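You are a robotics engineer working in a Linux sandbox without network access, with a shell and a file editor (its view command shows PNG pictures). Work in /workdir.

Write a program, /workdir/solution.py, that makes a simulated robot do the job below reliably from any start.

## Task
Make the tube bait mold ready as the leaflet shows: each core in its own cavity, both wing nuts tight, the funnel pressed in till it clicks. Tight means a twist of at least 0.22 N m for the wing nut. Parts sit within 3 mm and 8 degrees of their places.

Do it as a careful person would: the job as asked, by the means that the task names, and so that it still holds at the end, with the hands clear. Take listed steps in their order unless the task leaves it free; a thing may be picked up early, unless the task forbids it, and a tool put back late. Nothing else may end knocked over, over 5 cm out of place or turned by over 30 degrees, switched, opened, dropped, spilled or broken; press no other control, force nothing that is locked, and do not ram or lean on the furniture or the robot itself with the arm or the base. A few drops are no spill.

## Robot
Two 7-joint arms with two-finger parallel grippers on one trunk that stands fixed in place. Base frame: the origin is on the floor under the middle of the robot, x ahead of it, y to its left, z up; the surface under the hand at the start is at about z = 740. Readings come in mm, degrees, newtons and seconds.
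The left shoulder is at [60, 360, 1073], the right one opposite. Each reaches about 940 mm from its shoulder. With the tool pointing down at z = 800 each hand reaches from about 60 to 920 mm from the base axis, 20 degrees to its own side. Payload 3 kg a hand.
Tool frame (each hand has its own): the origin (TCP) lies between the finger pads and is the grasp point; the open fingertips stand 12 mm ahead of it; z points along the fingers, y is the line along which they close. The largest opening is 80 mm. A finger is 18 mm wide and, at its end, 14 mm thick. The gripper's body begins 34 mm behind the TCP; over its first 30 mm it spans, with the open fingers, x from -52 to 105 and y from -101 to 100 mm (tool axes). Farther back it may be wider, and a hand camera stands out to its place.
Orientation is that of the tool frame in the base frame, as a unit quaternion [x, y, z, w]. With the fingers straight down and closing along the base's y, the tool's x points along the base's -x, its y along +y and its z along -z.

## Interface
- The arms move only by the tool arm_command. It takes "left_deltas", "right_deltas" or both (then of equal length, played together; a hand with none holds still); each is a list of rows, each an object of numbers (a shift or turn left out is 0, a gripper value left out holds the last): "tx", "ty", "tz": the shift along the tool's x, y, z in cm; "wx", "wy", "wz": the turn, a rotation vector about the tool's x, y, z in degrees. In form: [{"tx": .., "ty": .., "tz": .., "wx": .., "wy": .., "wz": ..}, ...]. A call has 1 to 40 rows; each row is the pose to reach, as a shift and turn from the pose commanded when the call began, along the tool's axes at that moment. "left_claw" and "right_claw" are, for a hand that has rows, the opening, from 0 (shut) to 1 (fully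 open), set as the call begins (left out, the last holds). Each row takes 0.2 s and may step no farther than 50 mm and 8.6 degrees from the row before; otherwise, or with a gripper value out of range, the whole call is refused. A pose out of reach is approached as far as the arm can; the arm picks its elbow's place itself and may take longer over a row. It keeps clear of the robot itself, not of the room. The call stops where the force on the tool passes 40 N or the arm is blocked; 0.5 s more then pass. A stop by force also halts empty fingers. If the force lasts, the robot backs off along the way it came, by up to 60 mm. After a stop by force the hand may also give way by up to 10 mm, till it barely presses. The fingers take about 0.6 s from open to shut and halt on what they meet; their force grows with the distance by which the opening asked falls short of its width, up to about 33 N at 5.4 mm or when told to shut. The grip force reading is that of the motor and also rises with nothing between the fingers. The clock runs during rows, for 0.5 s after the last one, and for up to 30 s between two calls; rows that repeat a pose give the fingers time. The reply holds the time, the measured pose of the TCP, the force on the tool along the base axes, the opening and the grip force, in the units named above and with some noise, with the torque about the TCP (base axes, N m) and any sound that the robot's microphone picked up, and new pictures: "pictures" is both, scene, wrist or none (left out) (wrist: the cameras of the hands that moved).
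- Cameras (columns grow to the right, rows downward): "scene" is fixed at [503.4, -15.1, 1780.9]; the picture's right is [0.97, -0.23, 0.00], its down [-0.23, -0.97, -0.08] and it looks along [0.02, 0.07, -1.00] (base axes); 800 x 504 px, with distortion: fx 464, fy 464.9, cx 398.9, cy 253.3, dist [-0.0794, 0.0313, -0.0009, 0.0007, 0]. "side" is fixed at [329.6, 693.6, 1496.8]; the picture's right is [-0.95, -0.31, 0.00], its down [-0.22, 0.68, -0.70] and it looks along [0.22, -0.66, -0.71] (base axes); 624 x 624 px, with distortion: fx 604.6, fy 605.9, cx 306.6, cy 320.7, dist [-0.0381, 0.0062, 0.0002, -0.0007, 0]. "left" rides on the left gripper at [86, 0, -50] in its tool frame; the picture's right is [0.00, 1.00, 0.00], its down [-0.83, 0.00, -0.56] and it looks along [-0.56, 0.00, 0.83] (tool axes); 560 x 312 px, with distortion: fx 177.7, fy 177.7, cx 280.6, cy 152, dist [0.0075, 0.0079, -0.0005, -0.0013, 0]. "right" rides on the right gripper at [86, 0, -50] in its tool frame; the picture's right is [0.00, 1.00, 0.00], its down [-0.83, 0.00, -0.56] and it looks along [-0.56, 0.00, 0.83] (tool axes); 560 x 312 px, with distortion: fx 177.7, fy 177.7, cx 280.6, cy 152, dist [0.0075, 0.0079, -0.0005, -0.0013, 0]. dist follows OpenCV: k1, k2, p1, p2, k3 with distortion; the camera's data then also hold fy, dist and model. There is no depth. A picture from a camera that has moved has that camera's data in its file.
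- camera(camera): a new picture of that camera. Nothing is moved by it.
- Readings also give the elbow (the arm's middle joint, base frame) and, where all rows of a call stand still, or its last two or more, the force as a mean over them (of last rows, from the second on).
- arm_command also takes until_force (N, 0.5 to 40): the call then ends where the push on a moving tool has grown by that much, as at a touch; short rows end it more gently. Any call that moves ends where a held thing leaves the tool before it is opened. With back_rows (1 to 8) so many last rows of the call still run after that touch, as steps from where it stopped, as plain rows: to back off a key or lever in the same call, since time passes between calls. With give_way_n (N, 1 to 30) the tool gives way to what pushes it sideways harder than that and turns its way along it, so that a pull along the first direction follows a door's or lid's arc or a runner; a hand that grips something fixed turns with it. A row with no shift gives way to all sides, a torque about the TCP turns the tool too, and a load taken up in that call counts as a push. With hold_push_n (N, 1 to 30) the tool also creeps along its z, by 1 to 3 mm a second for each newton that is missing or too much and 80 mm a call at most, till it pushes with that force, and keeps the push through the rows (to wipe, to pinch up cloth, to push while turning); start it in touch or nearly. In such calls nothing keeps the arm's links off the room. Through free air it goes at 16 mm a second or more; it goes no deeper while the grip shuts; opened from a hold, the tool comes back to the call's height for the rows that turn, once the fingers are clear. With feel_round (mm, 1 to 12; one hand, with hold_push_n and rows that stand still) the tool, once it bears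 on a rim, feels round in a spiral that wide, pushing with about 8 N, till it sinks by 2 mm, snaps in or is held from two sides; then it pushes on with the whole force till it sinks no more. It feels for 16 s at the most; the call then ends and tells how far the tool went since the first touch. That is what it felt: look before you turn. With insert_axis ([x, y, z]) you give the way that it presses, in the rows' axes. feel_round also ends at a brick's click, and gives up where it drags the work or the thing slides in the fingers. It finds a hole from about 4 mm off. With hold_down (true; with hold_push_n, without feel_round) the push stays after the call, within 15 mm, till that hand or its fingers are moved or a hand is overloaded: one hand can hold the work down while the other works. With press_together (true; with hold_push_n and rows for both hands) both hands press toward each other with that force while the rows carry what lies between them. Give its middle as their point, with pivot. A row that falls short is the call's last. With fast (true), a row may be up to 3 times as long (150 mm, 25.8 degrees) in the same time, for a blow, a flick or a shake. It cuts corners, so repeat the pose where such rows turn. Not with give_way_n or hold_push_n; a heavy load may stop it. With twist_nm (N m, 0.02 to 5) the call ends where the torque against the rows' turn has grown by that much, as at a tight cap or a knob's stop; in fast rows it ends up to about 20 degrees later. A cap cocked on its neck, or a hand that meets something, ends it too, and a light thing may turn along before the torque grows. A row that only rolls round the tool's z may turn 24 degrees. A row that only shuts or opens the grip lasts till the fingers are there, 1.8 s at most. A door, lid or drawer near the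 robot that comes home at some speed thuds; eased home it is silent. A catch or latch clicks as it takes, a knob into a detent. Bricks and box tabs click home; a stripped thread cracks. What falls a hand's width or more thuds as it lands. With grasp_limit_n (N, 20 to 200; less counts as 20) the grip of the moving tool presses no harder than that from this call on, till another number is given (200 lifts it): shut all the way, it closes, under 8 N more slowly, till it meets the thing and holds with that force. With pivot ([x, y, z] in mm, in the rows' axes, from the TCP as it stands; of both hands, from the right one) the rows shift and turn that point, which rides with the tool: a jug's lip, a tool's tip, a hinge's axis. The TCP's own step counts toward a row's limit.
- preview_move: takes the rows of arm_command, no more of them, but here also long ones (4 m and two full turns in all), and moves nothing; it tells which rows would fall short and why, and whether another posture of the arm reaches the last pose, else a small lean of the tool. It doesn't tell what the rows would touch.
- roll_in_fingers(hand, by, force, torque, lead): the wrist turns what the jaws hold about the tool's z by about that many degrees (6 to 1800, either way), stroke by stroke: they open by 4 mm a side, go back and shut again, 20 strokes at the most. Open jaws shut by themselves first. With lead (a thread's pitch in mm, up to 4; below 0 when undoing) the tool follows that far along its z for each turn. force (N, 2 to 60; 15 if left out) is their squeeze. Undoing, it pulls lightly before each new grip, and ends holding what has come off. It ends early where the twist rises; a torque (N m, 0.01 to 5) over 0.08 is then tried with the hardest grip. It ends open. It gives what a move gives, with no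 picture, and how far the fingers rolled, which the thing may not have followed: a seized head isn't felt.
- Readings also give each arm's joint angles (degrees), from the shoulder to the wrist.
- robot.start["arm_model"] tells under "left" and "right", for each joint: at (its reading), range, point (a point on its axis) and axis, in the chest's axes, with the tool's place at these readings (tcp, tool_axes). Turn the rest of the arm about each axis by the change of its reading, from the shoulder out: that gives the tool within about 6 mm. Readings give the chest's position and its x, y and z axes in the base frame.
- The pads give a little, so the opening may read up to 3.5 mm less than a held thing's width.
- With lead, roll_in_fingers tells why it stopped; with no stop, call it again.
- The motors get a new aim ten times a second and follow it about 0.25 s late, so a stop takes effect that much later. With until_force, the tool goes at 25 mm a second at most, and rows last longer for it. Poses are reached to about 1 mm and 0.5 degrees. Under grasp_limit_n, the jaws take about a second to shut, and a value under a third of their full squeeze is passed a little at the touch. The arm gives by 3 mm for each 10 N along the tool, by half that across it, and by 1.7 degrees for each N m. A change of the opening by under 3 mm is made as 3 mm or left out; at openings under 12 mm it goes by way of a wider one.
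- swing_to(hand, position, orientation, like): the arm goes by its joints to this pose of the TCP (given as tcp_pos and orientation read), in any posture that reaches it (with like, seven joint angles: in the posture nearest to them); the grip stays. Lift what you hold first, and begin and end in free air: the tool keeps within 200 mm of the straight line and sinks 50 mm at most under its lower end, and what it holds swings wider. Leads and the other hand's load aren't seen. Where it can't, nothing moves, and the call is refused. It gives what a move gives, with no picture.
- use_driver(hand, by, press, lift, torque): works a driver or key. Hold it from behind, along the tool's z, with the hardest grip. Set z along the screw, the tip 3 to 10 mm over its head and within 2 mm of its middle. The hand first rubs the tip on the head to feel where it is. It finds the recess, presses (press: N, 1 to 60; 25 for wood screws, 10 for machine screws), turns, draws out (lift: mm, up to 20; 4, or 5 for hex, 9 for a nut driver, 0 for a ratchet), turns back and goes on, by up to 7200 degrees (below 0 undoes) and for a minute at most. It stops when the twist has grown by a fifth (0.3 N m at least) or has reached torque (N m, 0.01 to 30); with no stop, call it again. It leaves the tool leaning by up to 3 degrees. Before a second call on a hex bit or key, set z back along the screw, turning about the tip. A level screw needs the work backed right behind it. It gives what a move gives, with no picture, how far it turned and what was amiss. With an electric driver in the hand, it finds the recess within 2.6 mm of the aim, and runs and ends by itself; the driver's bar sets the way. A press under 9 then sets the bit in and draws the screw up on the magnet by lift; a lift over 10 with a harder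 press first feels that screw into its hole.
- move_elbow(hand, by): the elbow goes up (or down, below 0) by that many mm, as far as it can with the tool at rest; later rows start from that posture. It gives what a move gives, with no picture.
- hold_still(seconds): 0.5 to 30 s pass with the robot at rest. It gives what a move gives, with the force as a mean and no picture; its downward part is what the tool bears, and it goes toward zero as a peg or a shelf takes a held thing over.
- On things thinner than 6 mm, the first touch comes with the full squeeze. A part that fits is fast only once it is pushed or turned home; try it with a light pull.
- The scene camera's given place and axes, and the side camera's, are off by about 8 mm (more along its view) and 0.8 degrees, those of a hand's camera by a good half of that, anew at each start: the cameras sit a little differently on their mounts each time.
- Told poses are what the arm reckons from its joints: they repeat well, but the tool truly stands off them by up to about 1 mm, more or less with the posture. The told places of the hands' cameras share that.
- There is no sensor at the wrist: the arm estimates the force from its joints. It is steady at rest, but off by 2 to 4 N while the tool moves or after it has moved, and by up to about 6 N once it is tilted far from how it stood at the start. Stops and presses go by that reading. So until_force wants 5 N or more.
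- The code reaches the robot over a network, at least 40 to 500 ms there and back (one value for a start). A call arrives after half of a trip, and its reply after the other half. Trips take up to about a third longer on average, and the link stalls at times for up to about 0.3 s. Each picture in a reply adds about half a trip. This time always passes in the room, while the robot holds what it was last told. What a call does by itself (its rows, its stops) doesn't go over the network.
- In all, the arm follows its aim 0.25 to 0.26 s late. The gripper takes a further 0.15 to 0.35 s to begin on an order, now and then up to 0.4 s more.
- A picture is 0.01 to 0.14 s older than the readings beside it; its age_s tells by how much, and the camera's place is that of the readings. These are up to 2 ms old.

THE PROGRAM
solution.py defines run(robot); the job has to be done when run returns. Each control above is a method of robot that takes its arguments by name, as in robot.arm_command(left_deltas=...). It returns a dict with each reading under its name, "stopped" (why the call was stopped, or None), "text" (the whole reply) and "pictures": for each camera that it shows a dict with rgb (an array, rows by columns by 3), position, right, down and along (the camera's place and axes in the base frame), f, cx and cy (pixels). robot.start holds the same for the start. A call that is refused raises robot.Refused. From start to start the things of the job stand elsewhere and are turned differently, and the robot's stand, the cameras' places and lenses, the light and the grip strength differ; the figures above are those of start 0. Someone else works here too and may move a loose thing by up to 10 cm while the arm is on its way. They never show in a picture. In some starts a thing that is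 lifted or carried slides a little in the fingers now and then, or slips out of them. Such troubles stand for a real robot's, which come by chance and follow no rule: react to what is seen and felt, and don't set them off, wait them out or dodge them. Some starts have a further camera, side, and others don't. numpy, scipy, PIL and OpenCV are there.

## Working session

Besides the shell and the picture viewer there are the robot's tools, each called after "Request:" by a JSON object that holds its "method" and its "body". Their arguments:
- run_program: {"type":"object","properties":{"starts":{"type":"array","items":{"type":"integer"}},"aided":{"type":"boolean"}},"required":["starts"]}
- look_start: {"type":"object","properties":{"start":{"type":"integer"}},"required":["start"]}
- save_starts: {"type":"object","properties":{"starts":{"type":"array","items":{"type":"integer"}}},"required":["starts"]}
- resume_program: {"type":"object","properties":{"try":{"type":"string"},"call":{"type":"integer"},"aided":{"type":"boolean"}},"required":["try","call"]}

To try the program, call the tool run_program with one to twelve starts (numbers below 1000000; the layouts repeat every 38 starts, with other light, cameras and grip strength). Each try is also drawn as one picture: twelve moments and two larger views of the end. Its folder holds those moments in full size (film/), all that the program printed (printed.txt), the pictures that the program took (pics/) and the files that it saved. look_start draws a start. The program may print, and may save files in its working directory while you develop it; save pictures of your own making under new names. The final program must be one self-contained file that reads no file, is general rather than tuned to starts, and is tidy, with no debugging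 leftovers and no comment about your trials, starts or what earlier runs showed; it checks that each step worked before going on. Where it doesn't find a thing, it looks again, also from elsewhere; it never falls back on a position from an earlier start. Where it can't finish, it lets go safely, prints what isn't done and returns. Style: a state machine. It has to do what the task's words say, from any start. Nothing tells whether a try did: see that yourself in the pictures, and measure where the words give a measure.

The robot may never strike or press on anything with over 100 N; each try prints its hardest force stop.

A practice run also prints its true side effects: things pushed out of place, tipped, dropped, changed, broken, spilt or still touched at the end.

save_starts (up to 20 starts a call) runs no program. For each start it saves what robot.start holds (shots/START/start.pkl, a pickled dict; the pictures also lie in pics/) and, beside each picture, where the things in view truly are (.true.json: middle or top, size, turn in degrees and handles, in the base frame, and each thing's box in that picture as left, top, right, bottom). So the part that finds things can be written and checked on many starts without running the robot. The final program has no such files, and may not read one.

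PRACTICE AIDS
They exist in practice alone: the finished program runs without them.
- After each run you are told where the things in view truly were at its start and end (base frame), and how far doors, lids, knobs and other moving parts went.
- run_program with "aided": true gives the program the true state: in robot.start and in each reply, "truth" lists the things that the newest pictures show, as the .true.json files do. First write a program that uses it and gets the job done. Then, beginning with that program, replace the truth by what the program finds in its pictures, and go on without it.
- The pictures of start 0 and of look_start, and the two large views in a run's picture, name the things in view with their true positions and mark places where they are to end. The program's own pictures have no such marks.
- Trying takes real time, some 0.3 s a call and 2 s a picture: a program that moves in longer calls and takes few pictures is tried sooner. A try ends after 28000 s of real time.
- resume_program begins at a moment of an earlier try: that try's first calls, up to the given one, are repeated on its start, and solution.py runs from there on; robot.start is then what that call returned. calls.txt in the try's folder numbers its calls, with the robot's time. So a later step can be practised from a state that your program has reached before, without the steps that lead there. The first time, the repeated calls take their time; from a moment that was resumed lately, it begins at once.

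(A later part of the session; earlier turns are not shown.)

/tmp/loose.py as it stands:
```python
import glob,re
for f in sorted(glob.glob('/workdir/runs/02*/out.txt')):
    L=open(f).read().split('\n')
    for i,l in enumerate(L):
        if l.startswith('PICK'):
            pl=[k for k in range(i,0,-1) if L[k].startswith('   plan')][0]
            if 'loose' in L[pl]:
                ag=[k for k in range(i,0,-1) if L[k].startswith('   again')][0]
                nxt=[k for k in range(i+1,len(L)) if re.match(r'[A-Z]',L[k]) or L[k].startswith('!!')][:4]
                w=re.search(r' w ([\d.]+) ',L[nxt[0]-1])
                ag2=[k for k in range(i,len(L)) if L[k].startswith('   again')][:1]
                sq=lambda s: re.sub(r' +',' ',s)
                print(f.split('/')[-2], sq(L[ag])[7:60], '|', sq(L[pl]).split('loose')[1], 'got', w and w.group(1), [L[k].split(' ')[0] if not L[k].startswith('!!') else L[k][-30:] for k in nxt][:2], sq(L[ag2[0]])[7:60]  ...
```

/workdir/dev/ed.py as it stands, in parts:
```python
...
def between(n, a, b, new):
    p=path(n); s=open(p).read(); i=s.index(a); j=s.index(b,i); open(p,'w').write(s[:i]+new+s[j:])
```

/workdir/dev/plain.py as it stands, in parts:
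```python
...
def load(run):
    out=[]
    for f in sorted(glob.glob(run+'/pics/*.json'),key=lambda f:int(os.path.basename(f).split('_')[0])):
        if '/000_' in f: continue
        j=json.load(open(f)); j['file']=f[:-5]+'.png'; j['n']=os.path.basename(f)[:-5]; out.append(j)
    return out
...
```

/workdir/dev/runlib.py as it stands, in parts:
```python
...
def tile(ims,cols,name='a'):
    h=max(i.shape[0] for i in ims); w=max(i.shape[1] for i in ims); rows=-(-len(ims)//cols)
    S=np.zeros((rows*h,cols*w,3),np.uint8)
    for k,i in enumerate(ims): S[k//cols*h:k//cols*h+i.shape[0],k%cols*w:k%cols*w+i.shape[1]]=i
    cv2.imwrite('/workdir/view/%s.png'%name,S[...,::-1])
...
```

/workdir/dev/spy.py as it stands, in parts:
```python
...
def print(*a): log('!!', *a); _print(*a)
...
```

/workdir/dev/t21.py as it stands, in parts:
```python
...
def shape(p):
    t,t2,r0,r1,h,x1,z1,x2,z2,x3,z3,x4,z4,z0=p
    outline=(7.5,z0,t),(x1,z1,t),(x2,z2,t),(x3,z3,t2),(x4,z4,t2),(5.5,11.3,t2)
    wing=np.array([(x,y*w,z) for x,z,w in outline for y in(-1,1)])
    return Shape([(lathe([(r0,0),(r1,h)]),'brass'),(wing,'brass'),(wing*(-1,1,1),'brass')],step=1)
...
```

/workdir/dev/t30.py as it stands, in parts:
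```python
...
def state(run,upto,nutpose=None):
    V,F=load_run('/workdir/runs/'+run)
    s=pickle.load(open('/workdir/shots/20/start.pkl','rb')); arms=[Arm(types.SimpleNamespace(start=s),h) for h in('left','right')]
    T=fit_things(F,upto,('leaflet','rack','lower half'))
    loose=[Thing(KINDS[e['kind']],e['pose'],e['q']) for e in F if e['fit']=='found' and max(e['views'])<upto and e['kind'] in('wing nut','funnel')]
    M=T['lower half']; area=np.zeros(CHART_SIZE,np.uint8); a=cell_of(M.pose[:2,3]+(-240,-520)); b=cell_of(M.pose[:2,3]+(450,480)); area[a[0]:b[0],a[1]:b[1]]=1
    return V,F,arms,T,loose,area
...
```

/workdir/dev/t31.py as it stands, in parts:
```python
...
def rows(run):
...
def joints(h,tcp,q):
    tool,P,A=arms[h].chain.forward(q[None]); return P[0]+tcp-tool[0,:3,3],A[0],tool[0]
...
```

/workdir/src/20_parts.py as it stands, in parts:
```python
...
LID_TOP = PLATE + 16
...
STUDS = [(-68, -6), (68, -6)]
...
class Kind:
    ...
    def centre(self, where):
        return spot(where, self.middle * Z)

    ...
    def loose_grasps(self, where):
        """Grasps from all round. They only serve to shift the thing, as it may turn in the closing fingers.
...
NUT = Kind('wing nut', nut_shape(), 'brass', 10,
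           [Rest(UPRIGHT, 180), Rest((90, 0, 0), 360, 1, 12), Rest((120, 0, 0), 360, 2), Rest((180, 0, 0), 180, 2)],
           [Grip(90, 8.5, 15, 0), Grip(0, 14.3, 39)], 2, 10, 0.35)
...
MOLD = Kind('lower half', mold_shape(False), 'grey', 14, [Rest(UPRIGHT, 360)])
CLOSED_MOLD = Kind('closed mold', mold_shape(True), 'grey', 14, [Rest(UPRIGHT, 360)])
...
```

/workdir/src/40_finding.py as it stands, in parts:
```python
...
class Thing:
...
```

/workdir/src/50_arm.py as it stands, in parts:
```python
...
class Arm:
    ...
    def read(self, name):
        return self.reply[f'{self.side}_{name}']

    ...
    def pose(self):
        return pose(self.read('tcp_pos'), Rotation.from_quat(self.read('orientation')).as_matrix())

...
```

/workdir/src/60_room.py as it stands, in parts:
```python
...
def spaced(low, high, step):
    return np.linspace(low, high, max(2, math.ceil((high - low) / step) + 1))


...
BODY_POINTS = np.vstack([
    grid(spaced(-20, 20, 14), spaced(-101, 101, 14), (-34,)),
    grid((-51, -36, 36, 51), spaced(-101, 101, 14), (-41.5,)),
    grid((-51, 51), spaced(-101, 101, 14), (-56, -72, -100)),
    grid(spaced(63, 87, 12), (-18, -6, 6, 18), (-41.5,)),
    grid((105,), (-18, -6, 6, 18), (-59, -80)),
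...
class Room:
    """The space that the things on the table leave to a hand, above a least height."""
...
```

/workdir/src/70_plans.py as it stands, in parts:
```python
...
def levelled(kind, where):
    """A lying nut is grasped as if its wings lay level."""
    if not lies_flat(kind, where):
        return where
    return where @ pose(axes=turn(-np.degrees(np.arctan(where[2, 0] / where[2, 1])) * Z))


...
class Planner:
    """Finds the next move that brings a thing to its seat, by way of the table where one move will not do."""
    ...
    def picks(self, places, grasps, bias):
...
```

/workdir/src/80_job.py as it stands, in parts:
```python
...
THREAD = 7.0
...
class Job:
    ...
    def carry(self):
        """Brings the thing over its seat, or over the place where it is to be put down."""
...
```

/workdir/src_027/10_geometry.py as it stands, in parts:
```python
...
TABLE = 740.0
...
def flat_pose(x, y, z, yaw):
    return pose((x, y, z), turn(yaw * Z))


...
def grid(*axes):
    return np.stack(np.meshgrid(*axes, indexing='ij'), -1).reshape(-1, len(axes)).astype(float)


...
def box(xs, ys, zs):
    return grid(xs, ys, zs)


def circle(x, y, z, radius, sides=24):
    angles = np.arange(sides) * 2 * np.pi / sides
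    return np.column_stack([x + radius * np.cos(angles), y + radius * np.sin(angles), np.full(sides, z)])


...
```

```bash
cd /workdir; python3 dev/t30.py; python3 dev/t31.py; cat dev/h.sh dev/c.sh
```

```text
{'leaflet': (array([955.89,  44.76, 740.02]), np.float64(-81.90664836001869)), 'lower half': (array([720.21, -70.03, 754.  ]), np.float64(-90.00945817611738)), 'rack': (array([ 815.13, -329.92,  747.3 ]), np.float64(89.95476131558121))} [('funnel', array([ 847.06, -121.54,  750.84])), ('wing nut', array([ 805.78, -457.76,  747.7 ])), ('wing nut', array([877.57, -27.23, 747.77]))]
axis [0.77 0.64 0.  ] wing [-0.64  0.77 -0.01]
all left 
all right 270:5.3(g2.0 w34 p-42) 280:7.5(g4.3 w36 p-32)
nofunnel left 
nofunnel right 270:5.1(g1.9 w34 p-46) 280:5.6(g2.6 w36 p-46)
open mold left 
open mold right 270:5.1(g1.9 w34 p-46) 280:5.6(g2.6 w36 p-46) 290:6.6(g3.3 w40 p-38) 300:8.1(g4.5 w40 p-38)
leaflet left 240:8.9(g4.8 w26 p-42)
leaflet right 100:7.5(g4.3 w36 p32) 110:8.3(g5.0 w38 p32) 120:8.3(g4.9 w40 p32) 260:7.0(g2.8 w32 p-46) 270:5.1(g1.9 w34 p-46) 280:5.6(g2.6 w36 p-46) 290:6.4(g3.0 w40 p-42) 300:5.9(g2.3 w40 p-46)
none left 240:8.9(g4.8 w26 p-42)
none right 100:7.5(g4.3 w36 p32) 110:8.3(g5.0 w38 p32) 120:8.3(g4.9 w40 p32) 260:7.0(g2.8 w32 p-46) 270:5.1(g1.9 w34 p-46) 280:5.6(g2.6 w36 p-46) 290:6.4(g3.0 w40 p-42) 300:5.9(g2.3 w40 p-46)
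[[  60.1 -360.2 1072.8]
 [  60.1 -360.2 1072.8]
 [ -20.6 -349.7 1378.1]
 [  58.5 -359.2 1399.4]
 [ 420.3 -403.5 1253. ]
 [ 420.3 -403.5 1253. ]
 [ 507.7 -414.2 1146. ]]
262 False wrist [696. -90. 881.] [696. -90. 881.] [809. -25. 835.] knob: dist 74 along forearm 50 along q6 axis 30 radial 68 q5 -27.0 ax6z -0.45
336 True wrist [ 708. -132.  893.] [ 708. -132.  893.] [808. -43. 857.] knob: dist 101 along forearm 62 along q6 axis 68 radial 75 q5 -55.0 ax6z -0.57
398 True wrist [ 709. -132.  898.] [ 709. -132.  898.] [806. -41. 858.] knob: dist 105 along forearm 63 along q6 axis 71 radial 78 q5 -60.0 ax6z -0.61
463 True wrist [ 709. -134.  893.] [ 709. -134.  893.] [806. -42. 856.] knob: dist 102 along forearm 61 along q6 axis 69 radial 75 q5 -60.0 ax6z -0.60
526 True wrist [ 709. -131.  893.] [ 709. -131.  893.] [808. -41. 857.] knob: dist 100 along forearm 60 along q6 axis 68 radial 73 q5 -56.0 ax6z -0.59
589 True wrist [ 696. -129.  881.] [ 696. -129.  881.] [801. -44. 850.] knob: dist 92 along forearm 67 along q6 axis 54 radial 75 q5 -35.0 ax6z -0.53
649 True wrist [ 690. -122.  876.] [ 690. -122.  876.] [801. -43. 849.] knob: dist 86 along forearm 68 along q6 axis 46 radial 73 q5 -26.0 ax6z -0.48
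709 True wrist [ 709. -131.  894.] [ 709. -131.  894.] [809. -42. 858.] knob: dist 101 along forearm 60 along q6 axis 69 radial 74 q5 -57.0 ax6z -0.58
772 True wrist [ 709. -131.  897.] [ 709. -131.  897.] [805. -41. 858.] knob: dist 104 along forearm 63 along q6 axis 70 radial 77 q5 -60.0 ax6z -0.61
894 True wrist [ 692. -105.  892.] [ 692. -105.  892.] [797. -27. 848.] knob: dist 90 along forearm 68 along q6 axis 49 radial 76 q5 -33.0 ax6z -0.64
958 False wrist [ 705. -118.  869.] [ 705. -118.  869.] [815. -41. 833.] knob: dist 75 along forearm 47 along q6 axis 47 radial 58 q5 -55.0 ax6z -0.43
238 False wrist [697. -90. 886.] [697. -90. 886.] [807. -23. 835.] knob: dist 78 along forearm 53 along q6 axis 33 radial 71 q5 -36.0 ax6z -0.46
367 True wrist [ 707. -127.  892.] [ 707. -127.  892.] [807. -39. 857.] knob: dist 99 along forearm 60 along q6 axis 67 radial 73 q5 -53.0 ax6z -0.59
427 True wrist [ 702. -118.  874.] [ 702. -118.  874.] [810. -36. 846.] knob: dist 80 along forearm 54 along q6 axis 51 radial 61 q5 -36.0 ax6z -0.53
488 True wrist [ 705. -119.  878.] [ 705. -119.  878.] [812. -37. 844.] knob: dist 83 along forearm 53 along q6 axis 54 radial 63 q5 -44.0 ax6z -0.52
551 True wrist [ 703. -122.  873.] [ 703. -122.  873.] [811. -39. 844.] knob: dist 81 along forearm 54 along q6 axis 53 radial 62 q5 -40.0 ax6z -0.51
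609 True wrist [ 692. -121.  874.] [ 692. -121.  874.] [802. -41. 848.] knob: dist 85 along forearm 66 along q6 axis 47 radial 70 q5 -27.0 ax6z -0.49
670 True wrist [ 694. -123.  876.] [ 694. -123.  876.] [802. -42. 849.] knob: dist 87 along forearm 66 along q6 axis 49 radial 71 q5 -28.0 ax6z -0.48
731 True wrist [ 702. -120.  871.] [ 702. -120.  871.] [811. -39. 845.] knob: dist 79 along forearm 53 along q6 axis 51 radial 60 q5 -37.0 ax6z -0.50
793 True wrist [ 685. -109.  871.] [ 685. -109.  871.] [802. -38. 848.] knob: dist 78 along forearm 67 along q6 axis 35 radial 70 q5 -13.0 ax6z -0.41
855 True wrist [ 693. -107.  866.] [ 693. -107.  866.] [810. -36. 842.] knob: dist 70 along forearm 56 along q6 axis 36 radial 60 q5 -17.0 ax6z -0.43
# h.sh RUN from to PATTERN : high-level log
awk -v a=$2 -v b=$3 'NR>=a && NR<=b {print NR": "$0}' /workdir/runs/$1/out.txt | grep -v "^[0-9]*:       c\|:     pic\|: SURVEY\|: FIND\|: RECOVER\|: CHOOSE\|: INSPECT\|slab\|   mold\|   lid " | grep -E "${4:-.}" | sed -e 's/  */ /g; s/ \[call.*//; s/dowel //g' | cut -c1-${5:-165}
# c.sh RUN from to : compact log lines
sed -n "$2,$3p" /workdir/runs/$1/out.txt | grep -v '^    pic' | sed -e "s/'hold_push_n'/HP/; s/'twist_nm'/TW/; s/'[a-z]*_claw'/c/; s/'until_force'/UF/; s/'pictures': 'wrist'/P/; s/ ([a-z]* hand)//; s/the force on the tool changed by as much as was asked/touch/; s/^ *//; s/, /,/g" | { if [ -z "$4" ]; then sed -e "s/ q \[[^]]* \([-0-9]*\)\]/ q7 \1/"; else cat; fi; } | cut -c1-${5:-170}
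```

View /workdir/runs/033_start20/pics/000_scene.png

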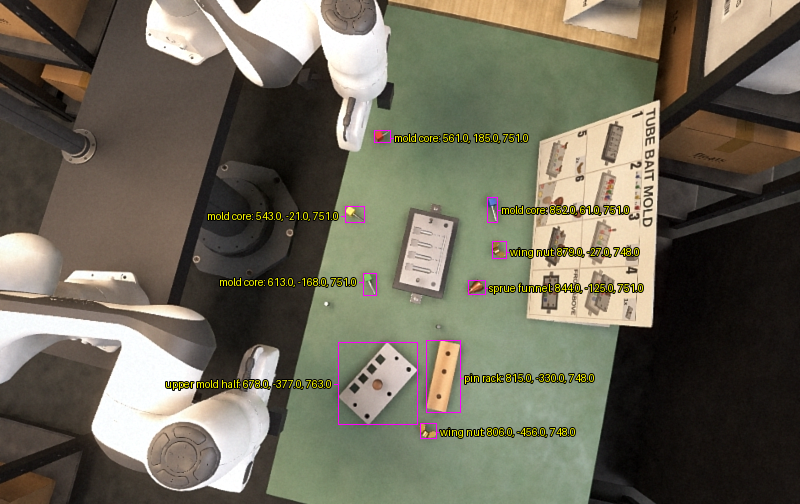

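```bash
cd /workdir; grep -n "leant" runs/032_start134/out.txt | head -4 | cut -c1-420; grep -n "leant" runs/032_start172/out.txt | head -3 | cut -c1-420; grep -l leant runs/*/out.txt; cat runs/032_start134/printed.txt | tail -20; ls runs/032_start134 runs/032_start134/film
```

```text
617:      c336 r 15 {'until_force': 8} [878.5, -30.4, 787.4] F [-1.1, 1.0, 1.8] Mz -0.14 w 26.0 q [  15   80    9   46  -55   13 -127] ['the right forearm leant on something, up to 45 N', 'hardest press of base, trunk or arm so far: 45 N', 'stops so far: 1', 'stopped in row 11 (right hand): the arm was blocked (forearm on something outside)']
718:      c398 r 15 {'until_force': 8} [877.3, -29.6, 789.3] F [-0.1, 3.4, 2.3] Mz -0.24 w 26.2 q [  15   80   10   46  -60   14 -123] ['the right forearm leant on something, up to 45 N', 'hardest press of base, trunk or arm so far: 45 N', 'stops so far: 2', 'stopped in row 9 (right hand): the arm was blocked (forearm on something outside)']
822:      c463 r 15 {'until_force': 8} [877.8, -28.7, 788.0] F [0.6, 2.4, 2.7] Mz -0.18 w 25.8 q [  15   80   11   45  -60   14 -125] ['the right forearm leant on something, up to 44 N', 'hardest press of base, trunk or arm so far: 45 N', 'stops so far: 3', 'stopped in row 11 (right hand): the arm was blocked (forearm on something outside)']
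924:      c526 r 15 {'until_force': 8} [879.6, -29.0, 787.7] F [-0.6, 3.1, 2.9] Mz -0.19 w 25.7 q [  16   81    9   44  -56   14 -127] ['the right forearm leant on something, up to 45 N', 'hardest press of base, trunk or arm so far: 45 N', 'stops so far: 4', 'stopped in row 11 (right hand): the arm was blocked (forearm on something outside)']
672:      c367 r 15 {'until_force': 8} [879.2, -26.8, 788.6] F [0.7, -1.8, 0.6] Mz 0.03 w 28.5 q [  17   80    6   45  -53   13 -126] ['the right forearm leant on something, up to 55 N', 'hardest press of base, trunk or arm so far: 50 N', 'stops so far: 1', 'stopped in row 11 (right hand): the arm was blocked (forearm on something outside)']
771:      c427 r 15 {'until_force': 8} [882.4, -24.3, 778.2] F [0.0, -1.4, 1.1] Mz 0.05 w 28.1 q [  22   84   -3   40  -36   12 -135] ['the right forearm leant on something, up to 21 N', 'hardest press of base, trunk or arm so far: 50 N', 'stops so far: 2', 'stopped in row 9 (right hand): the arm was blocked (forearm on something outside)']
774:      c428 r 2 {'right_claw': 0.35} [883.0, -25.2, 778.2] F [0.7, -1.6, 1.3] Mz 0.11 w 28.1 q [  22   84   -2   40  -35   12 -135] ['the right forearm leant on something, up to 14 N', 'hardest press of base, trunk or arm so far: 50 N', 'stops so far: 2']
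runs/032_start134/out.txt
runs/032_start172/out.txt
first wing nut: the fingers did not get hold of it as planned
first wing nut: the fingers met something on their way down
first wing nut: the fingers met something on their way down
first wing nut: the fingers met something on their way down
first wing nut: the fingers met something on their way down
first wing nut: the fingers met something on their way down
first wing nut: the fingers met something on their way down
first wing nut: the fingers met something on their way down
first wing nut: the fingers met something on their way down
first wing nut: there is no way to take it
first wing nut: the fingers met something on their way down
first wing nut: the fingers did not get hold of it as planned
Not done: first wing nut, second wing nut, funnel.
runs/032_start134:
calls.txt
film
film.png
out.txt
pics
pics.pkl
printed.txt
solution.py

runs/032_start134/film:
00_0s.png
01_50s.png
02_101s.png
03_255s.png
04_400s.png
05_619s.png
06_851s.png
07_1052s.png
08_1304s.png
09_1787s.png
10_2196s.png
11_2709s.png
```

```bash
cd /workdir
cat > dev/t32.py <<'E'
exec(open('/workdir/dev/t30.py').read().split("if __name__")[0])
import time
V,F,arms,T,loose,area=state('032_start134',70)
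nut=max((t for t in loose if t.kind is NUT),key=lambda t:t.centre[0]); where=nut.pose
others=[t for t in loose if t is not nut]
closed=Thing(CLOSED_MOLD,T['lower half'].pose)
seat=T['lower half'].pose@pose((*STUDS[0],LID_TOP+THREAD))
for name,things in (('closed',[closed,T['leaflet'],T['rack']]+others),):
    room=Room(things); P=Planner(NUT,arms,room,area,seat,np.random.default_rng(0))
    print(name)
    for dy in (40,20,0,-20,-40):
        o=[]
        for dx in (-60,-45,-30,-15,0):
            w=pose((dx,dy,0))@where
            a=P.picks(levelled(NUT,w)@NUT.twins,NUT.grasps,lambda a:0); b=P.picks(w[None],NUT.loose_grasps(w),lambda a:0)
            a=min(a,key=lambda p:p.cost,default=None); b=min(b,key=lambda p:p.cost,default=None)
            o.append('%s | %s'%('%.1f%s'%(a.cost,a.arm.side[0]) if a else ' -- ','%.1f%s g%.1f w%d'%(b.cost,b.arm.side[0],b.grasp.cost,b.grasp.width) if b else '     --      '))
        print('%4d'%dy,'  ||  '.join(o))
E
time python3 dev/t32.py; python3 - <<'E'
import pickle,numpy as np
s=pickle.load(open('/workdir/shots/20/start.pkl','rb'))
for h in('left','right'):
    m=s['arm_model'][h]; print(h,np.round(m['axis'],2).tolist(),m['range'])
E
```

```text
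closed
  40  --  | 5.2l g2.7 w34  ||   --  | 6.8l g4.2 w16  ||   --  | 5.3l g2.3 w34  ||   --  | 4.9l g2.2 w34  ||   --  | 5.4l g1.9 w34
  20  --  | 6.7r g3.5 w34  ||   --  |      --        ||   --  | 7.2r g4.0 w36  ||   --  | 5.9r g2.6 w34  ||   --  | 6.4r g2.3 w34
   0  --  | 4.9r g2.7 w34  ||   --  |      --        ||   --  | 4.9r g2.3 w34  ||   --  | 4.6r g2.2 w34  ||   --  | 5.3r g2.0 w34
 -20  --  | 3.9r g2.7 w34  ||   --  | 5.7r g2.7 w34  ||   --  | 3.9r g2.3 w34  ||   --  | 3.7r g2.2 w34  ||   --  | 4.3r g2.0 w34
 -40 4.3r | 3.4r g2.7 w34  ||   --  | 4.6r g2.7 w34  ||   --  |      --        ||   --  | 6.4r g2.8 w32  ||   --  | 5.4r g3.0 w36
left [[0.0, 0.0, -1.0], [0.35, 0.94, 0.0], [-0.04, 0.02, -1.0], [0.43, 0.9, -0.0], [-0.72, 0.35, 0.6], [0.43, 0.9, -0.0], [-0.0, 0.0, 1.0]] [[-164.0, 164.0], [-99.0, 99.0], [-164.0, 164.0], [6.0, 174.0], [-164.0, 164.0], [-33.0, 179.0], [-209.0, 119.0]]
right [[0.0, 0.0, 1.0], [0.13, 0.99, 0.0], [-0.26, 0.03, 0.97], [0.12, 0.99, -0.0], [0.82, -0.1, -0.56], [0.12, 0.99, 0.0], [0.0, 0.0, -1.0]] [[-164.0, 164.0], [-99.0, 99.0], [-164.0, 164.0], [6.0, 174.0], [-164.0, 164.0], [-33.0, 179.0], [-209.0, 119.0]]
real	0m25.671s
user	0m25.573s
sys	0m0.228s
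```

```bash
cd /workdir; python3 - <<'E'
import cv2,numpy as np
a=cv2.imread('runs/033_start20/pics/000_side.png'); b=cv2.imread('shots/20/pics/000_scene.png')
print(a.shape,b.shape)
c=cv2.resize(b[0:170,270:440],None,fx=3.67,fy=3.67,interpolation=cv2.INTER_CUBIC)
S=np.zeros((624,1250,3),np.uint8); S[:a.shape[0],:a.shape[1]]=a[:624,:624]; S[:c.shape[0],625:625+c.shape[1]]=c[:624,:625]
cv2.imwrite('view/a.png',S)
E
```

```text
(624, 624, 3) (504, 800, 3)
```

View /workdir/view/a.png

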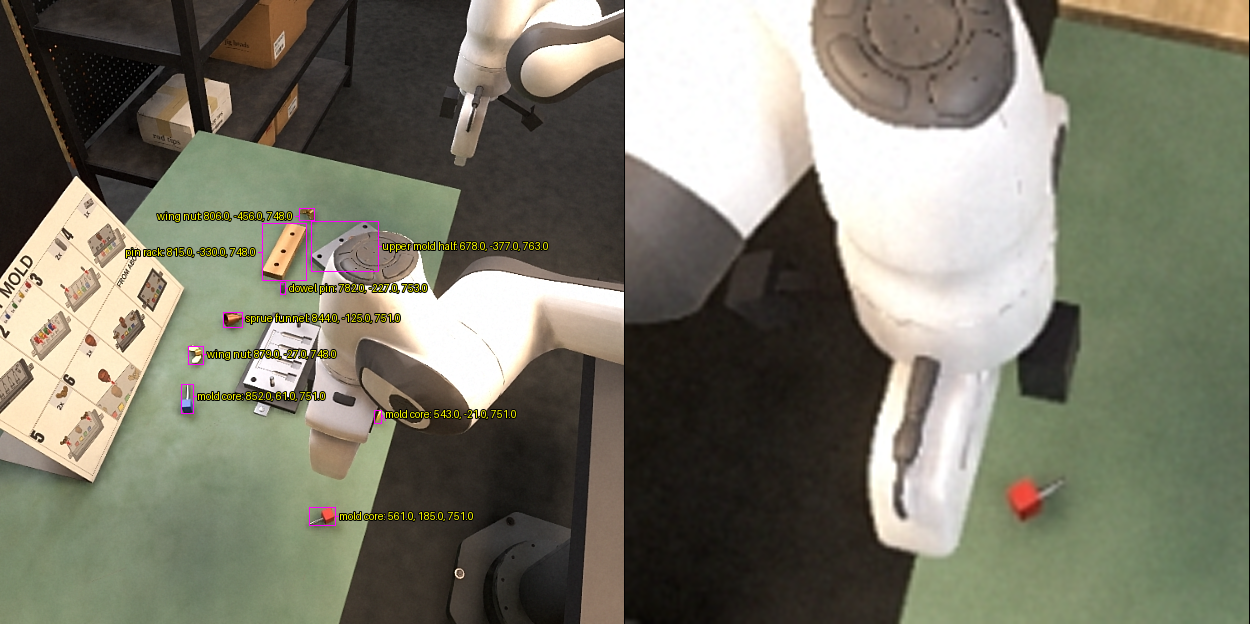

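```bash
cd /workdir; cat > solution.py <<'E'
import numpy as np, pickle
from scipy.spatial.transform import Rotation
def run(robot):
    c=robot.start['pictures']['side']; P=np.array(c['position']); a=np.array(c['along']); r=np.array(c['right']); d=np.array(c['down'])
    out=[]
    for k,(z,x) in enumerate([(-r,a),(-r,d),(-r,-a),(-r,-d),(-r,(a+d)/2**.5)]):
        R=np.column_stack([x,np.cross(z,x),z]); p=P+a*430+z*60
        try:
            rep=robot.swing_to(hand='left',position=p.tolist(),orientation=Rotation.from_matrix(R).as_quat().tolist())
        except robot.Refused as e:
            print(k,'refused',str(e)[:100]); continue
        pic=robot.camera(camera='side')
        out.append((rep['left_tcp_pos'],rep['left_orientation'],pic['pictures']['side']))
    pickle.dump(out,open('hand.pkl','wb'))
E
```

```text
(no output)
```

Request:
{"method": "run_program", "body": {"starts": [20], "aided": true}}

```text
start 20: the program ran to its end; ended at 26 s after 10 calls; force stops 0; side effects: none; picture: runs/034_start20/film.png
truly, at the start (base frame, mm): mold core middle [561.0, 185.0, 751.0], turned -47.0 degrees; mold core middle [543.0, -21.0, 751.0], turned -112.0 degrees; mold core middle [613.0, -168.0, 751.0], turned -145.0 degrees; mold core middle [852.0, 61.0, 751.0], turned -155.0 degrees; dowel pin middle [782.0, -227.0, 753.0], turned 73.0 degrees; dowel pin middle [527.0, -233.0, 753.0], turned 15.0 degrees; upper mold half middle [678.0, -377.0, 763.0], turned -119.0 degrees; wing nut middle [879.0, -27.0, 748.0], turned 130.0 degrees; wing nut middle [806.0, -456.0, 748.0], turned 158.0 degrees; sprue funnel middle [844.0, -125.0, 751.0], turned -133.0 degrees; pin rack middle [815.0, -330.0, 748.0], turned -90.0 degrees
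truly, at the end (base frame, mm): mold core middle [561.0, 185.0, 751.0], turned -47.0 degrees; mold core middle [543.0, -21.0, 751.0], turned -112.0 degrees; mold core middle [613.0, -168.0, 751.0], turned -145.0 degrees; mold core middle [852.0, 61.0, 751.0], turned -155.0 degrees; dowel pin middle [782.0, -227.0, 753.0], turned 73.0 degrees; dowel pin middle [527.0, -233.0, 753.0], turned 15.0 degrees; upper mold half middle [678.0, -377.0, 763.0], turned -119.0 degrees; wing nut middle [879.0, -27.0, 748.0], turned 130.0 degrees; wing nut middle [806.0, -456.0, 748.0], turned 158.0 degrees; sprue funnel middle [844.0, -125.0, 751.0], turned -133.0 degrees; pin rack middle [815.0, -330.0, 748.0], turned -90.0 degrees
```

```bash
cd /workdir; cat > dev/t33.py <<'E'
exec(open('/workdir/dev/runlib.py').read())
H=pickle.load(open('/workdir/runs/034_start20/hand.pkl','rb')); print(len(H))
ims=[]
for p,q,c in H:
    T=pose(p,Rotation.from_quat(q).as_matrix()); P=np.array(c['position']); A=np.array([c['right'],c['down'],c['along']])
    def pr(x):
        l=(carry(T,np.array(x,float))-P)@A.T; u=l[:,:2]/l[:,2:]; r2=(u**2).sum(1,keepdims=True); u=u*(1+c['dist'][0]*r2+c['dist'][1]*r2**2)
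        return u*(c['f'],c['fy'])+(c['cx'],c['cy'])
    im=cv2.resize(c['rgb'],None,fx=1.5,fy=1.5,interpolation=cv2.INTER_CUBIC)
    for x in pr(np.vstack([BODY_POINTS,box((-9,9),(-54,-40,40,54),(12,))])): cv2.circle(im,tuple(np.round(x*1.5+.25).astype(int)),1,(255,0,0),-1)
    m=np.round(pr([(0,0,-50)])[0]*1.5).astype(int); ims.append(np.pad(im,((300,300),(300,300),(0,0)))[m[1]+20:m[1]+580,m[0]+110:m[0]+550])
tile(ims,3)
E
python3 dev/t33.py; cat runs/034_start20/printed.txt
```

```text
5
```

View /workdir/view/a.png

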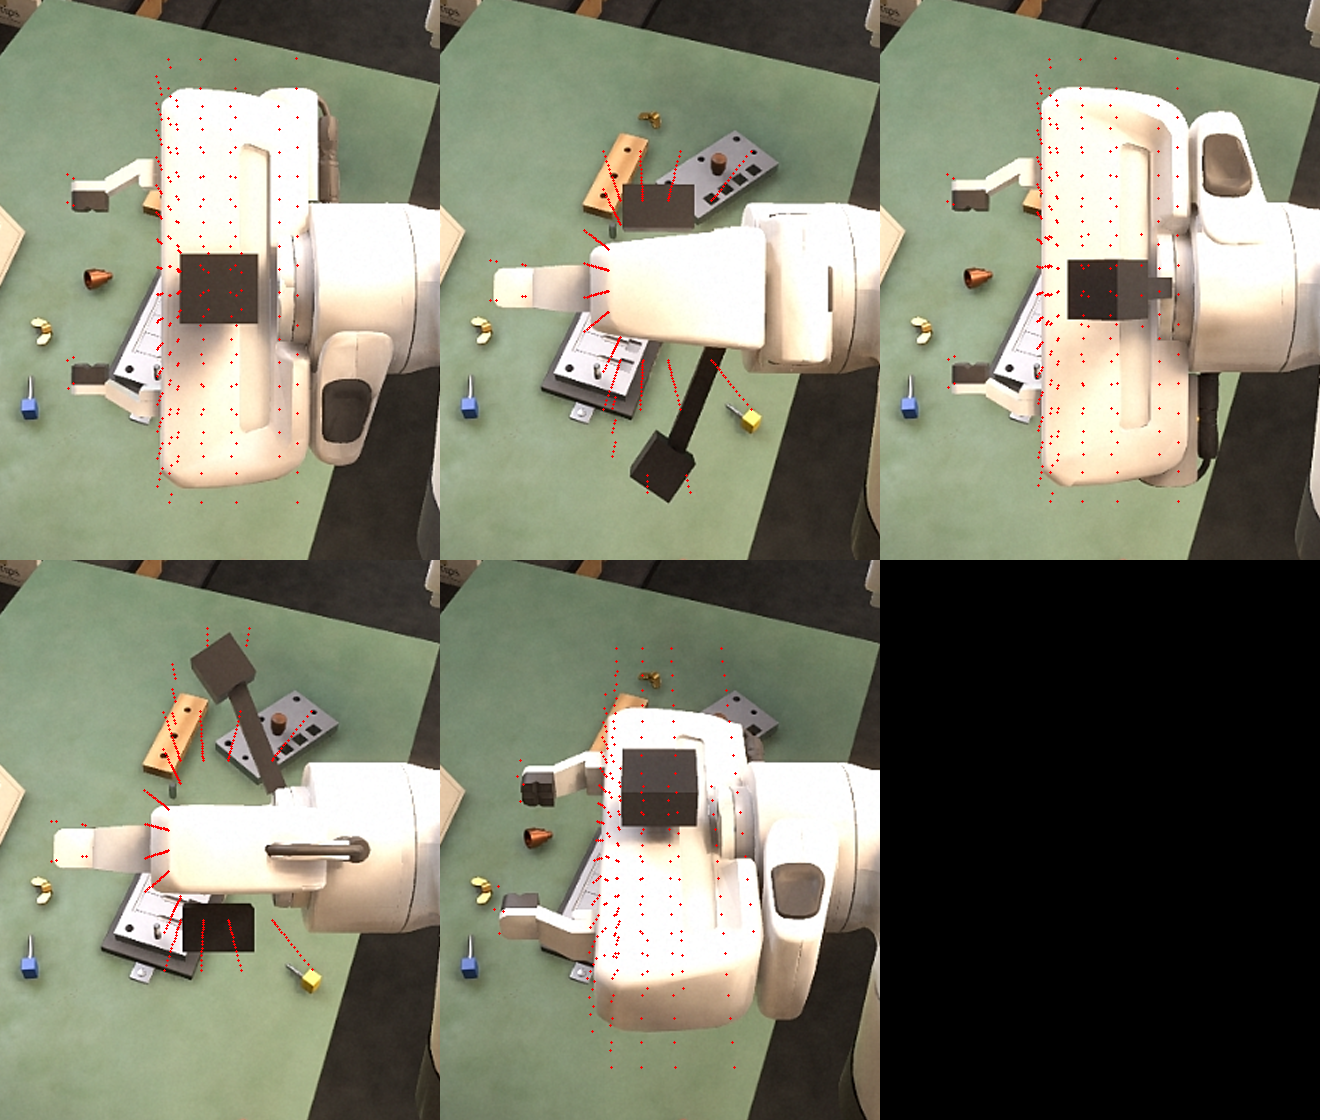

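```bash
cd /workdir; cp -r src src_033
python3 - <<'E'
exec(open('dev/ed.py').read())
between(60,"BODY_POINTS = np.vstack([","LEAFLET_STAND = ",'''BODY_POINTS = np.vstack([
    grid(spaced(-20, 20, 14), spaced(-101, 101, 14), (-34,)),
    *(grid((-half, half), spaced(-101, 101, 14), (z,)) for z, half in ((-48, 24), (-65, 28), (-83, 32), (-106, 48))),
    grid((-51, -38), (-18, -6, 6, 18), (-41.5, -59, -77)),
    grid(spaced(50, 87, 13), (-18, -6, 6, 18), (-41.5,)),
    grid((105,), (-18, -6, 6, 18), (-59, -80)),
])
''')
E
cat dev/ed.py; sed -n 14,26p src/60_room.py; python3 dev/t30.py;  python3 dev/t32.py
```

```text
import glob
def path(n): return glob.glob('/workdir/src/%s_*'%n)[0]
def sub(n, old, new, count=1):
    p=path(n); s=open(p).read(); assert s.count(old)>=1, (p, old[:70]); open(p,'w').write(s.replace(old,new,count))
def between(n, a, b, new):
    p=path(n); s=open(p).read(); i=s.index(a); j=s.index(b,i); open(p,'w').write(s[:i]+new+s[j:])
def finger_points(narrowest, widest):
    """Points of the space that the fingers sweep between two openings."""
    layers = [grid(spaced(-half, half, 4.5), spaced(narrowest / 2, widest / 2 + thick, 4.5), (z,))
              for z, half, thick in ((12, 9, 14), (5, 9, 15), (-3, 9, 16), (-14, 10, 20), (-26, 11, 25))]
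    return np.vstack([layer * (1, side, 1) for layer in layers for side in (1, -1)])


BODY_POINTS = np.vstack([
    grid(spaced(-20, 20, 14), spaced(-101, 101, 14), (-34,)),
    *(grid((-half, half), spaced(-101, 101, 14), (z,)) for z, half in ((-48, 24), (-65, 28), (-83, 32), (-106, 48))),
    grid((-51, -38), (-18, -6, 6, 18), (-41.5, -59, -77)),
    grid(spaced(50, 87, 13), (-18, -6, 6, 18), (-41.5,)),
    grid((105,), (-18, -6, 6, 18), (-59, -80)),
{'leaflet': (array([955.89,  44.76, 740.02]), np.float64(-81.90664836001869)), 'lower half': (array([720.21, -70.03, 754.  ]), np.float64(-90.00945817611738)), 'rack': (array([ 815.13, -329.92,  747.3 ]), np.float64(89.95476131558121))} [('funnel', array([ 847.06, -121.54,  750.84])), ('wing nut', array([ 805.78, -457.76,  747.7 ])), ('wing nut', array([877.57, -27.23, 747.77]))]
axis [0.77 0.64 0.  ] wing [-0.64  0.77 -0.01]
all left 
all right 260:7.0(g2.8 w32 p-46) 270:5.3(g2.0 w34 p-42) 280:5.9(g2.7 w36 p-42) 290:6.6(g3.3 w40 p-42) 300:6.0(g2.4 w40 p-42)
nofunnel left 
nofunnel right 260:7.0(g2.8 w32 p-46) 270:5.1(g1.9 w34 p-46) 280:5.6(g2.6 w36 p-46) 290:6.4(g3.0 w40 p-42) 300:6.0(g2.4 w40 p-42)
open mold left 240:8.9(g4.8 w26 p-42)
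open mold right 260:7.0(g2.8 w32 p-46) 270:5.1(g1.9 w34 p-46) 280:5.6(g2.6 w36 p-46) 290:6.4(g3.0 w40 p-42) 300:5.9(g2.3 w40 p-46)
leaflet left 240:8.9(g4.8 w26 p-42)
leaflet right 100:7.5(g4.3 w36 p32) 110:8.3(g5.0 w38 p32) 120:8.3(g4.9 w40 p32) 260:7.0(g2.8 w32 p-46) 270:5.1(g1.9 w34 p-46) 280:5.6(g2.6 w36 p-46) 290:6.4(g3.0 w40 p-42) 300:5.9(g2.3 w40 p-46)
none left 240:8.9(g4.8 w26 p-42)
none right 100:7.5(g4.3 w36 p32) 110:8.3(g5.0 w38 p32) 120:8.3(g4.9 w40 p32) 260:7.0(g2.8 w32 p-46) 270:5.1(g1.9 w34 p-46) 280:5.6(g2.6 w36 p-46) 290:6.4(g3.0 w40 p-42) 300:5.9(g2.3 w40 p-46)
closed
  40  --  | 5.0l g3.2 w32  ||   --  | 6.8l g4.2 w16  ||   --  | 5.2l g2.1 w34  ||   --  | 4.2l g2.0 w34  ||   --  | 5.4l g1.9 w34
  20  --  | 6.7r g3.5 w34  ||   --  | 5.4r g2.4 w40  ||   --  | 4.8r g2.5 w40  ||   --  | 5.0r g2.0 w34  ||   --  | 7.5r g3.5 w36
   0  --  | 4.9r g2.7 w34  ||   --  | 4.4r g2.4 w40  ||   --  | 4.1r g2.2 w40  ||   --  | 4.0r g2.0 w34  ||   --  | 5.3r g2.0 w34
 -20  --  | 3.9r g2.7 w34  ||   --  | 5.7r g2.7 w34  ||   --  | 3.7r g2.1 w34  ||   --  | 3.4r g2.0 w34  ||   --  | 4.3r g2.0 w34
 -40 4.3r | 3.4r g2.7 w34  ||   --  | 4.6r g2.7 w34  ||   --  | 4.5r g2.4 w40  ||   --  | 4.5r g2.7 w40  ||   --  | 4.8r g2.9 w40
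```

```bash
cd /workdir; cat dev/loose.py; grep -l "gcost" runs/*/out.txt; python3 dev/loose.py 025 2>&1 | head -70
```

```text
import glob,re,sys
R=[]
for f in sorted(glob.glob('/workdir/runs/%s_*/out.txt'%sys.argv[1])):
    L=open(f).read().split('\n')
    for i,l in enumerate(L):
        if l.startswith('PICK'):
            pl=[k for k in range(i,0,-1) if L[k].startswith('   plan')][0]
            m=re.search(r'loose w (\d+) gcost ([\d.]+) dir (\d+) lean (\d+) low ([-\d.]+) tilt (\d+)',L[pl])
            if not m: continue
            nxt=[k for k in range(i+1,len(L)) if re.match(r'[A-Z]',L[k]) or L[k].startswith('!!')][:3]
            w=re.search(r' w ([\d.]+) ',L[nxt[0]-1])
            res='ok' if L[nxt[1]].startswith('SET') else 'MISS' if 'hold' in L[nxt[0]] else 'SLIP' if 'slipped' in L[nxt[1]] else '?'
            d=int(m.group(3)); 
            R.append(('nut' if 'nut' in l else l.split()[1],round(int(m.group(6))/30)*30,min(d,180-d),int(m.group(1)),m.group(2),m.group(4),m.group(5),w and w.group(1),res))
for k in sorted(set(r[:2] for r in R)):
    print(k,' '.join('d%d/w%d/c%s/l%s/h%s>%s:%s'%r[2:] for r in sorted(R) if r[:2]==k).replace(':ok',''))
runs/025_start12/out.txt
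runs/025_start16/out.txt
runs/025_start24/out.txt
runs/025_start25/out.txt
runs/025_start30/out.txt
runs/025_start32/out.txt
runs/025_start5/out.txt
runs/025_start8/out.txt
('funnel', 0) d50/w26/c1.9/l38/h43.9>24.8
('funnel', 60) d1/w26/c1.9/l38/h1.6>24.8:SLIP d1/w26/c2.1/l38/h3.1>25.2 d5/w26/c2.4/l38/h3.3>25.2 d6/w26/c2.3/l38/h2.8>24.8 d21/w28/c2.4/l38/h3.1>27.1 d46/w32/c2.3/l38/h3.2>30.8:SLIP d47/w32/c2.2/l38/h1.8>30.0 d48/w32/c2.2/l38/h1.4>30.4 d48/w32/c2.2/l38/h3.3>30.4 d49/w32/c2.1/l38/h1.8>30.2 d49/w32/c2.2/l38/h3.3>30.7 d50/w32/c2.0/l38/h1.4>30.2 d51/w32/c2.2/l38/h3.1>31.1 d52/w32/c2.2/l38/h3.3>30.9 d56/w32/c2.4/l38/h3.0>30.6 d70/w38/c2.9/l38/h1.4>36.2 d70/w38/c3.0/l38/h1.6>36.4 d71/w38/c2.9/l38/h1.4>36.0 d71/w38/c3.0/l38/h1.7>35.8 d72/w38/c3.0/l38/h1.4>36.0 d73/w38/c2.9/l38/h1.7>35.8 d73/w38/c3.0/l38/h1.6>36.4 d77/w38/c3.3/l38/h3.3>36.2 d86/w28/c4.9/l38/h9.4>23.1
('nut', 0) d9/w40/c2.7/l38/h0.6>38.5 d9/w40/c2.8/l38/h0.7>38.5:? d15/w28/c2.6/l38/h0.6>25.3 d29/w12/c3.4/l38/h7.6>0.0:MISS d36/w26/c4.1/l38/h1.5>3.3
('nut', 90) d1/w12/c3.2/l38/h3.0>0.0:MISS d1/w28/c2.7/l38/h5.9>10.8 d1/w40/c3.1/l38/h1.2>37.8 d1/w40/c3.2/l38/h1.1>13.9 d5/w12/c3.3/l38/h2.9>0.0:MISS d5/w40/c3.3/l38/h1.1>37.2 d5/w40/c3.7/l38/h2.7>13.7 d8/w40/c3.8/l38/h1.1>37.2 d9/w40/c3.8/l38/h1.0>37.4 d10/w14/c3.4/l38/h2.8>0.0:MISS d10/w40/c3.4/l38/h0.9>37.6 d22/w36/c3.6/l38/h0.6>33.4 d27/w14/c3.6/l38/h1.0>11.1 d27/w36/c2.7/l38/h2.6>34.0 d27/w38/c4.1/l38/h1.0>0.0:MISS d28/w36/c2.8/l38/h3.0>33.8 d30/w34/c3.7/l38/h5.8>30.6 d31/w36/c2.8/l38/h0.8>33.6 d31/w36/c3.2/l38/h0.8>30.8 d32/w34/c2.9/l38/h0.9>31.0 d34/w34/c3.2/l38/h0.9>0.0:MISS d35/w34/c2.5/l38/h2.8>33.8:SLIP d38/w34/c2.5/l38/h2.6>0.0:MISS d39/w14/c3.1/l38/h2.8>11.3 d39/w34/c2.4/l38/h2.7>30.8 d39/w34/c2.5/l38/h2.8>30.8 d39/w34/c3.4/l38/h1.0>11.1 d40/w34/c2.9/l38/h1.3>32.5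 d40/w34/c3.1/l38/h2.7>10.6 d41/w14/c3.0/l38/h1.0>11.5 d41/w34/c2.5/l38/h0.8>33.2 d41/w34/c2.5/l38/h2.8>31.0 d41/w34/c2.8/l38/h1.0>17.0 d41/w34/c3.4/l38/h2.6>10.5 d42/w34/c2.5/l38/h2.9>31.1:SLIP d42/w34/c2.6/l38/h1.2>17.0 d42/w34/c2.7/l38/h1.1>32.8 d44/w20/c4.9/l38/h5.9>13.6 d44/w34/c2.9/l38/h2.9>10.5 d45/w34/c3.3/l38/h3.0>10.5 d49/w14/c3.0/l38/h5.9>0.0:MISS d50/w32/c3.3/l38/h5.7>10.4 d50/w32/c3.4/l38/h1.2>30.8 d51/w32/c3.4/l38/h2.6>30.5 d51/w32/c3.5/l38/h6.5>10.5:SLIP d52/w32/c3.5/l38/h5.6>10.5:SLIP d52/w32/c3.5/l38/h5.7>10.5:SLIP d52/w32/c3.5/l38/h5.9>10.8 d53/w14/c2.8/l38/h2.7>0.0:MISS d56/w14/c3.1/l38/h2.6>0.0:MISS d56/w14/c3.3/l38/h2.9>0.0:MISS d58/w32/c3.9/l38/h5.8>10.7 d62/w16/c3.5/l38/h2.7>0.0:MISS d62/w18/c2.8/l38/h1.0>15.4 d65/w16/c3.3/l38/h2.7>0.0:MISS d82/w14/c3.6/l42/h5.9>10.5 d82/w22/c4.2/l38/h5.7>10.5 d86/w14/c2.3/l38/h5.7>10.5 d87/w12/c2.0/l38/h5.6>10.5 d87/w16/c2.6/l38/h5.9>10.5 d88/w14/c2.6/l38/h5.6>10.5 d89/w14/c1.9/l38/h5.9>10.5 d89/w14/c2.1/l38/h5.8>10.7:SLIP d89/w14/c2.1/l38/h5.9>10.5 d90/w18/c4.1/l42/h5.4>0.0:MISS
('nut', 120) d0/w40/c2.6/l38/h1.1>38.9 d1/w40/c2.6/l38/h1.2>0.0:MISS d2/w40/c2.6/l38/h1.0>38.4 d4/w40/c2.8/l38/h1.3>38.3 d5/w40/c2.9/l38/h0.9>38.4 d11/w40/c3.3/l38/h1.0>38.2 d15/w36/c3.8/l38/h2.6>0.0:MISS d50/w20/c2.5/l38/h5.5>10.5 d53/w20/c2.8/l38/h5.8>10.5 d55/w20/c2.9/l38/h5.4>10.5 d64/w18/c2.8/l38/h5.7>14.3 d64/w18/c2.8/l38/h5.8>0.0:MISS d72/w18/c3.1/l38/h5.7>0.0:MISS d74/w18/c3.2/l38/h1.3>16.0 d80/w18/c3.5/l38/h5.6>0.0:MISS
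```

```bash
cd /workdir; cat > dev/t34.py <<'E'
exec(open('/workdir/dev/t31.py').read().split("if __name__")[0])
out=[]
for run in sorted(glob.glob('/workdir/runs/03[0-2]_*')+glob.glob('/workdir/runs/02[467]_*')):
    try: R=list(rows(run))
    except Exception as e: continue
    for c,h,tcp,q,mold,closed,hit in R:
        if tcp[2]>900: continue
        P,A,tool=joints(h,tcp,q); M=flat_pose(mold[0],mold[1],TABLE,-90)
        pts=carry(M,(CLOSED_MOLD if closed else MOLD).shape.points); d=pts-P[4]
        r=[np.linalg.norm(d-np.clip(d@A[5],0,L)[:,None]*A[5],axis=1).min() for L in(50,70,85)]
        out.append((r[1],run[-12:],c,h,hit,np.round(r).tolist(),q[4]))
out.sort()
for o in out[:45]: print(o[1:])
E
python3 dev/t34.py
```

```text
('032_start134', 959, 'r', False, [52.0, 52.0, 52.0], np.float64(-55.0))
('032_start134', 960, 'r', False, [52.0, 52.0, 52.0], np.float64(-55.0))
('032_start134', 961, 'r', False, [52.0, 52.0, 52.0], np.float64(-55.0))
('032_start134', 958, 'r', False, [52.0, 52.0, 52.0], np.float64(-55.0))
('032_start172', 856, 'r', False, [52.0, 52.0, 50.0], np.float64(-17.0))
('032_start172', 731, 'r', True, [53.0, 53.0, 50.0], np.float64(-37.0))
('032_start172', 732, 'r', False, [53.0, 53.0, 50.0], np.float64(-37.0))
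('032_start172', 855, 'r', True, [53.0, 53.0, 53.0], np.float64(-17.0))
('032_start172', 428, 'r', False, [55.0, 55.0, 52.0], np.float64(-35.0))
('032_start172', 427, 'r', True, [55.0, 55.0, 51.0], np.float64(-36.0))
('032_start172', 551, 'r', True, [56.0, 55.0, 52.0], np.float64(-40.0))
('032_start172', 552, 'r', False, [56.0, 55.0, 52.0], np.float64(-40.0))
('032_start172', 488, 'r', True, [57.0, 56.0, 54.0], np.float64(-44.0))
('032_start172', 489, 'r', False, [57.0, 56.0, 55.0], np.float64(-44.0))
('032_start172', 609, 'r', True, [64.0, 61.0, 59.0], np.float64(-27.0))
('032_start172', 610, 'r', False, [64.0, 62.0, 59.0], np.float64(-27.0))
('032_start172', 670, 'r', True, [65.0, 63.0, 60.0], np.float64(-28.0))
('032_start172', 671, 'r', False, [64.0, 63.0, 61.0], np.float64(-28.0))
('032_start172', 793, 'r', True, [63.0, 63.0, 62.0], np.float64(-13.0))
('032_start172', 794, 'r', False, [63.0, 63.0, 62.0], np.float64(-13.0))
('032_start134', 262, 'r', False, [63.0, 63.0, 63.0], np.float64(-27.0))
('032_start134', 263, 'r', False, [63.0, 63.0, 63.0], np.float64(-27.0))
('032_start134', 264, 'r', False, [63.0, 63.0, 63.0], np.float64(-27.0))
('032_start134', 649, 'r', True, [66.0, 64.0, 62.0], np.float64(-26.0))
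('032_start134', 650, 'r', False, [66.0, 64.0, 62.0], np.float64(-26.0))
('/026_start58', 263, 'r', False, [64.0, 64.0, 64.0], np.float64(-29.0))
('032_start134', 589, 'r', True, [68.0, 64.0, 61.0], np.float64(-35.0))
('/026_start58', 262, 'r', False, [64.0, 64.0, 64.0], np.float64(-29.0))
('032_start134', 261, 'r', False, [64.0, 64.0, 64.0], np.float64(-27.0))
('032_start134', 590, 'r', False, [68.0, 64.0, 61.0], np.float64(-35.0))
('032_start172', 236, 'r', False, [65.0, 65.0, 65.0], np.float64(-36.0))
('032_start172', 549, 'r', False, [67.0, 66.0, 64.0], np.float64(-41.0))
('032_start172', 550, 'r', False, [67.0, 66.0, 64.0], np.float64(-41.0))
('032_start172', 367, 'r', True, [69.0, 66.0, 62.0], np.float64(-53.0))
('032_start172', 366, 'r', False, [69.0, 66.0, 66.0], np.float64(-52.0))
('032_start134', 526, 'r', True, [70.0, 66.0, 63.0], np.float64(-56.0))
('032_start134', 527, 'r', False, [70.0, 67.0, 63.0], np.float64(-56.0))
('032_start172', 237, 'r', False, [67.0, 67.0, 67.0], np.float64(-36.0))
('032_start172', 239, 'r', False, [67.0, 67.0, 67.0], np.float64(-36.0))
('032_start172', 240, 'r', False, [67.0, 67.0, 67.0], np.float64(-36.0))
('032_start172', 487, 'r', False, [69.0, 67.0, 67.0], np.float64(-46.0))
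('032_start172', 238, 'r', False, [67.0, 67.0, 67.0], np.float64(-36.0))
('032_start172', 368, 'r', False, [70.0, 67.0, 65.0], np.float64(-53.0))
('032_start172', 669, 'r', False, [67.0, 67.0, 67.0], np.float64(-27.0))
('032_start172', 486, 'r', False, [69.0, 67.0, 67.0], np.float64(-46.0))
```

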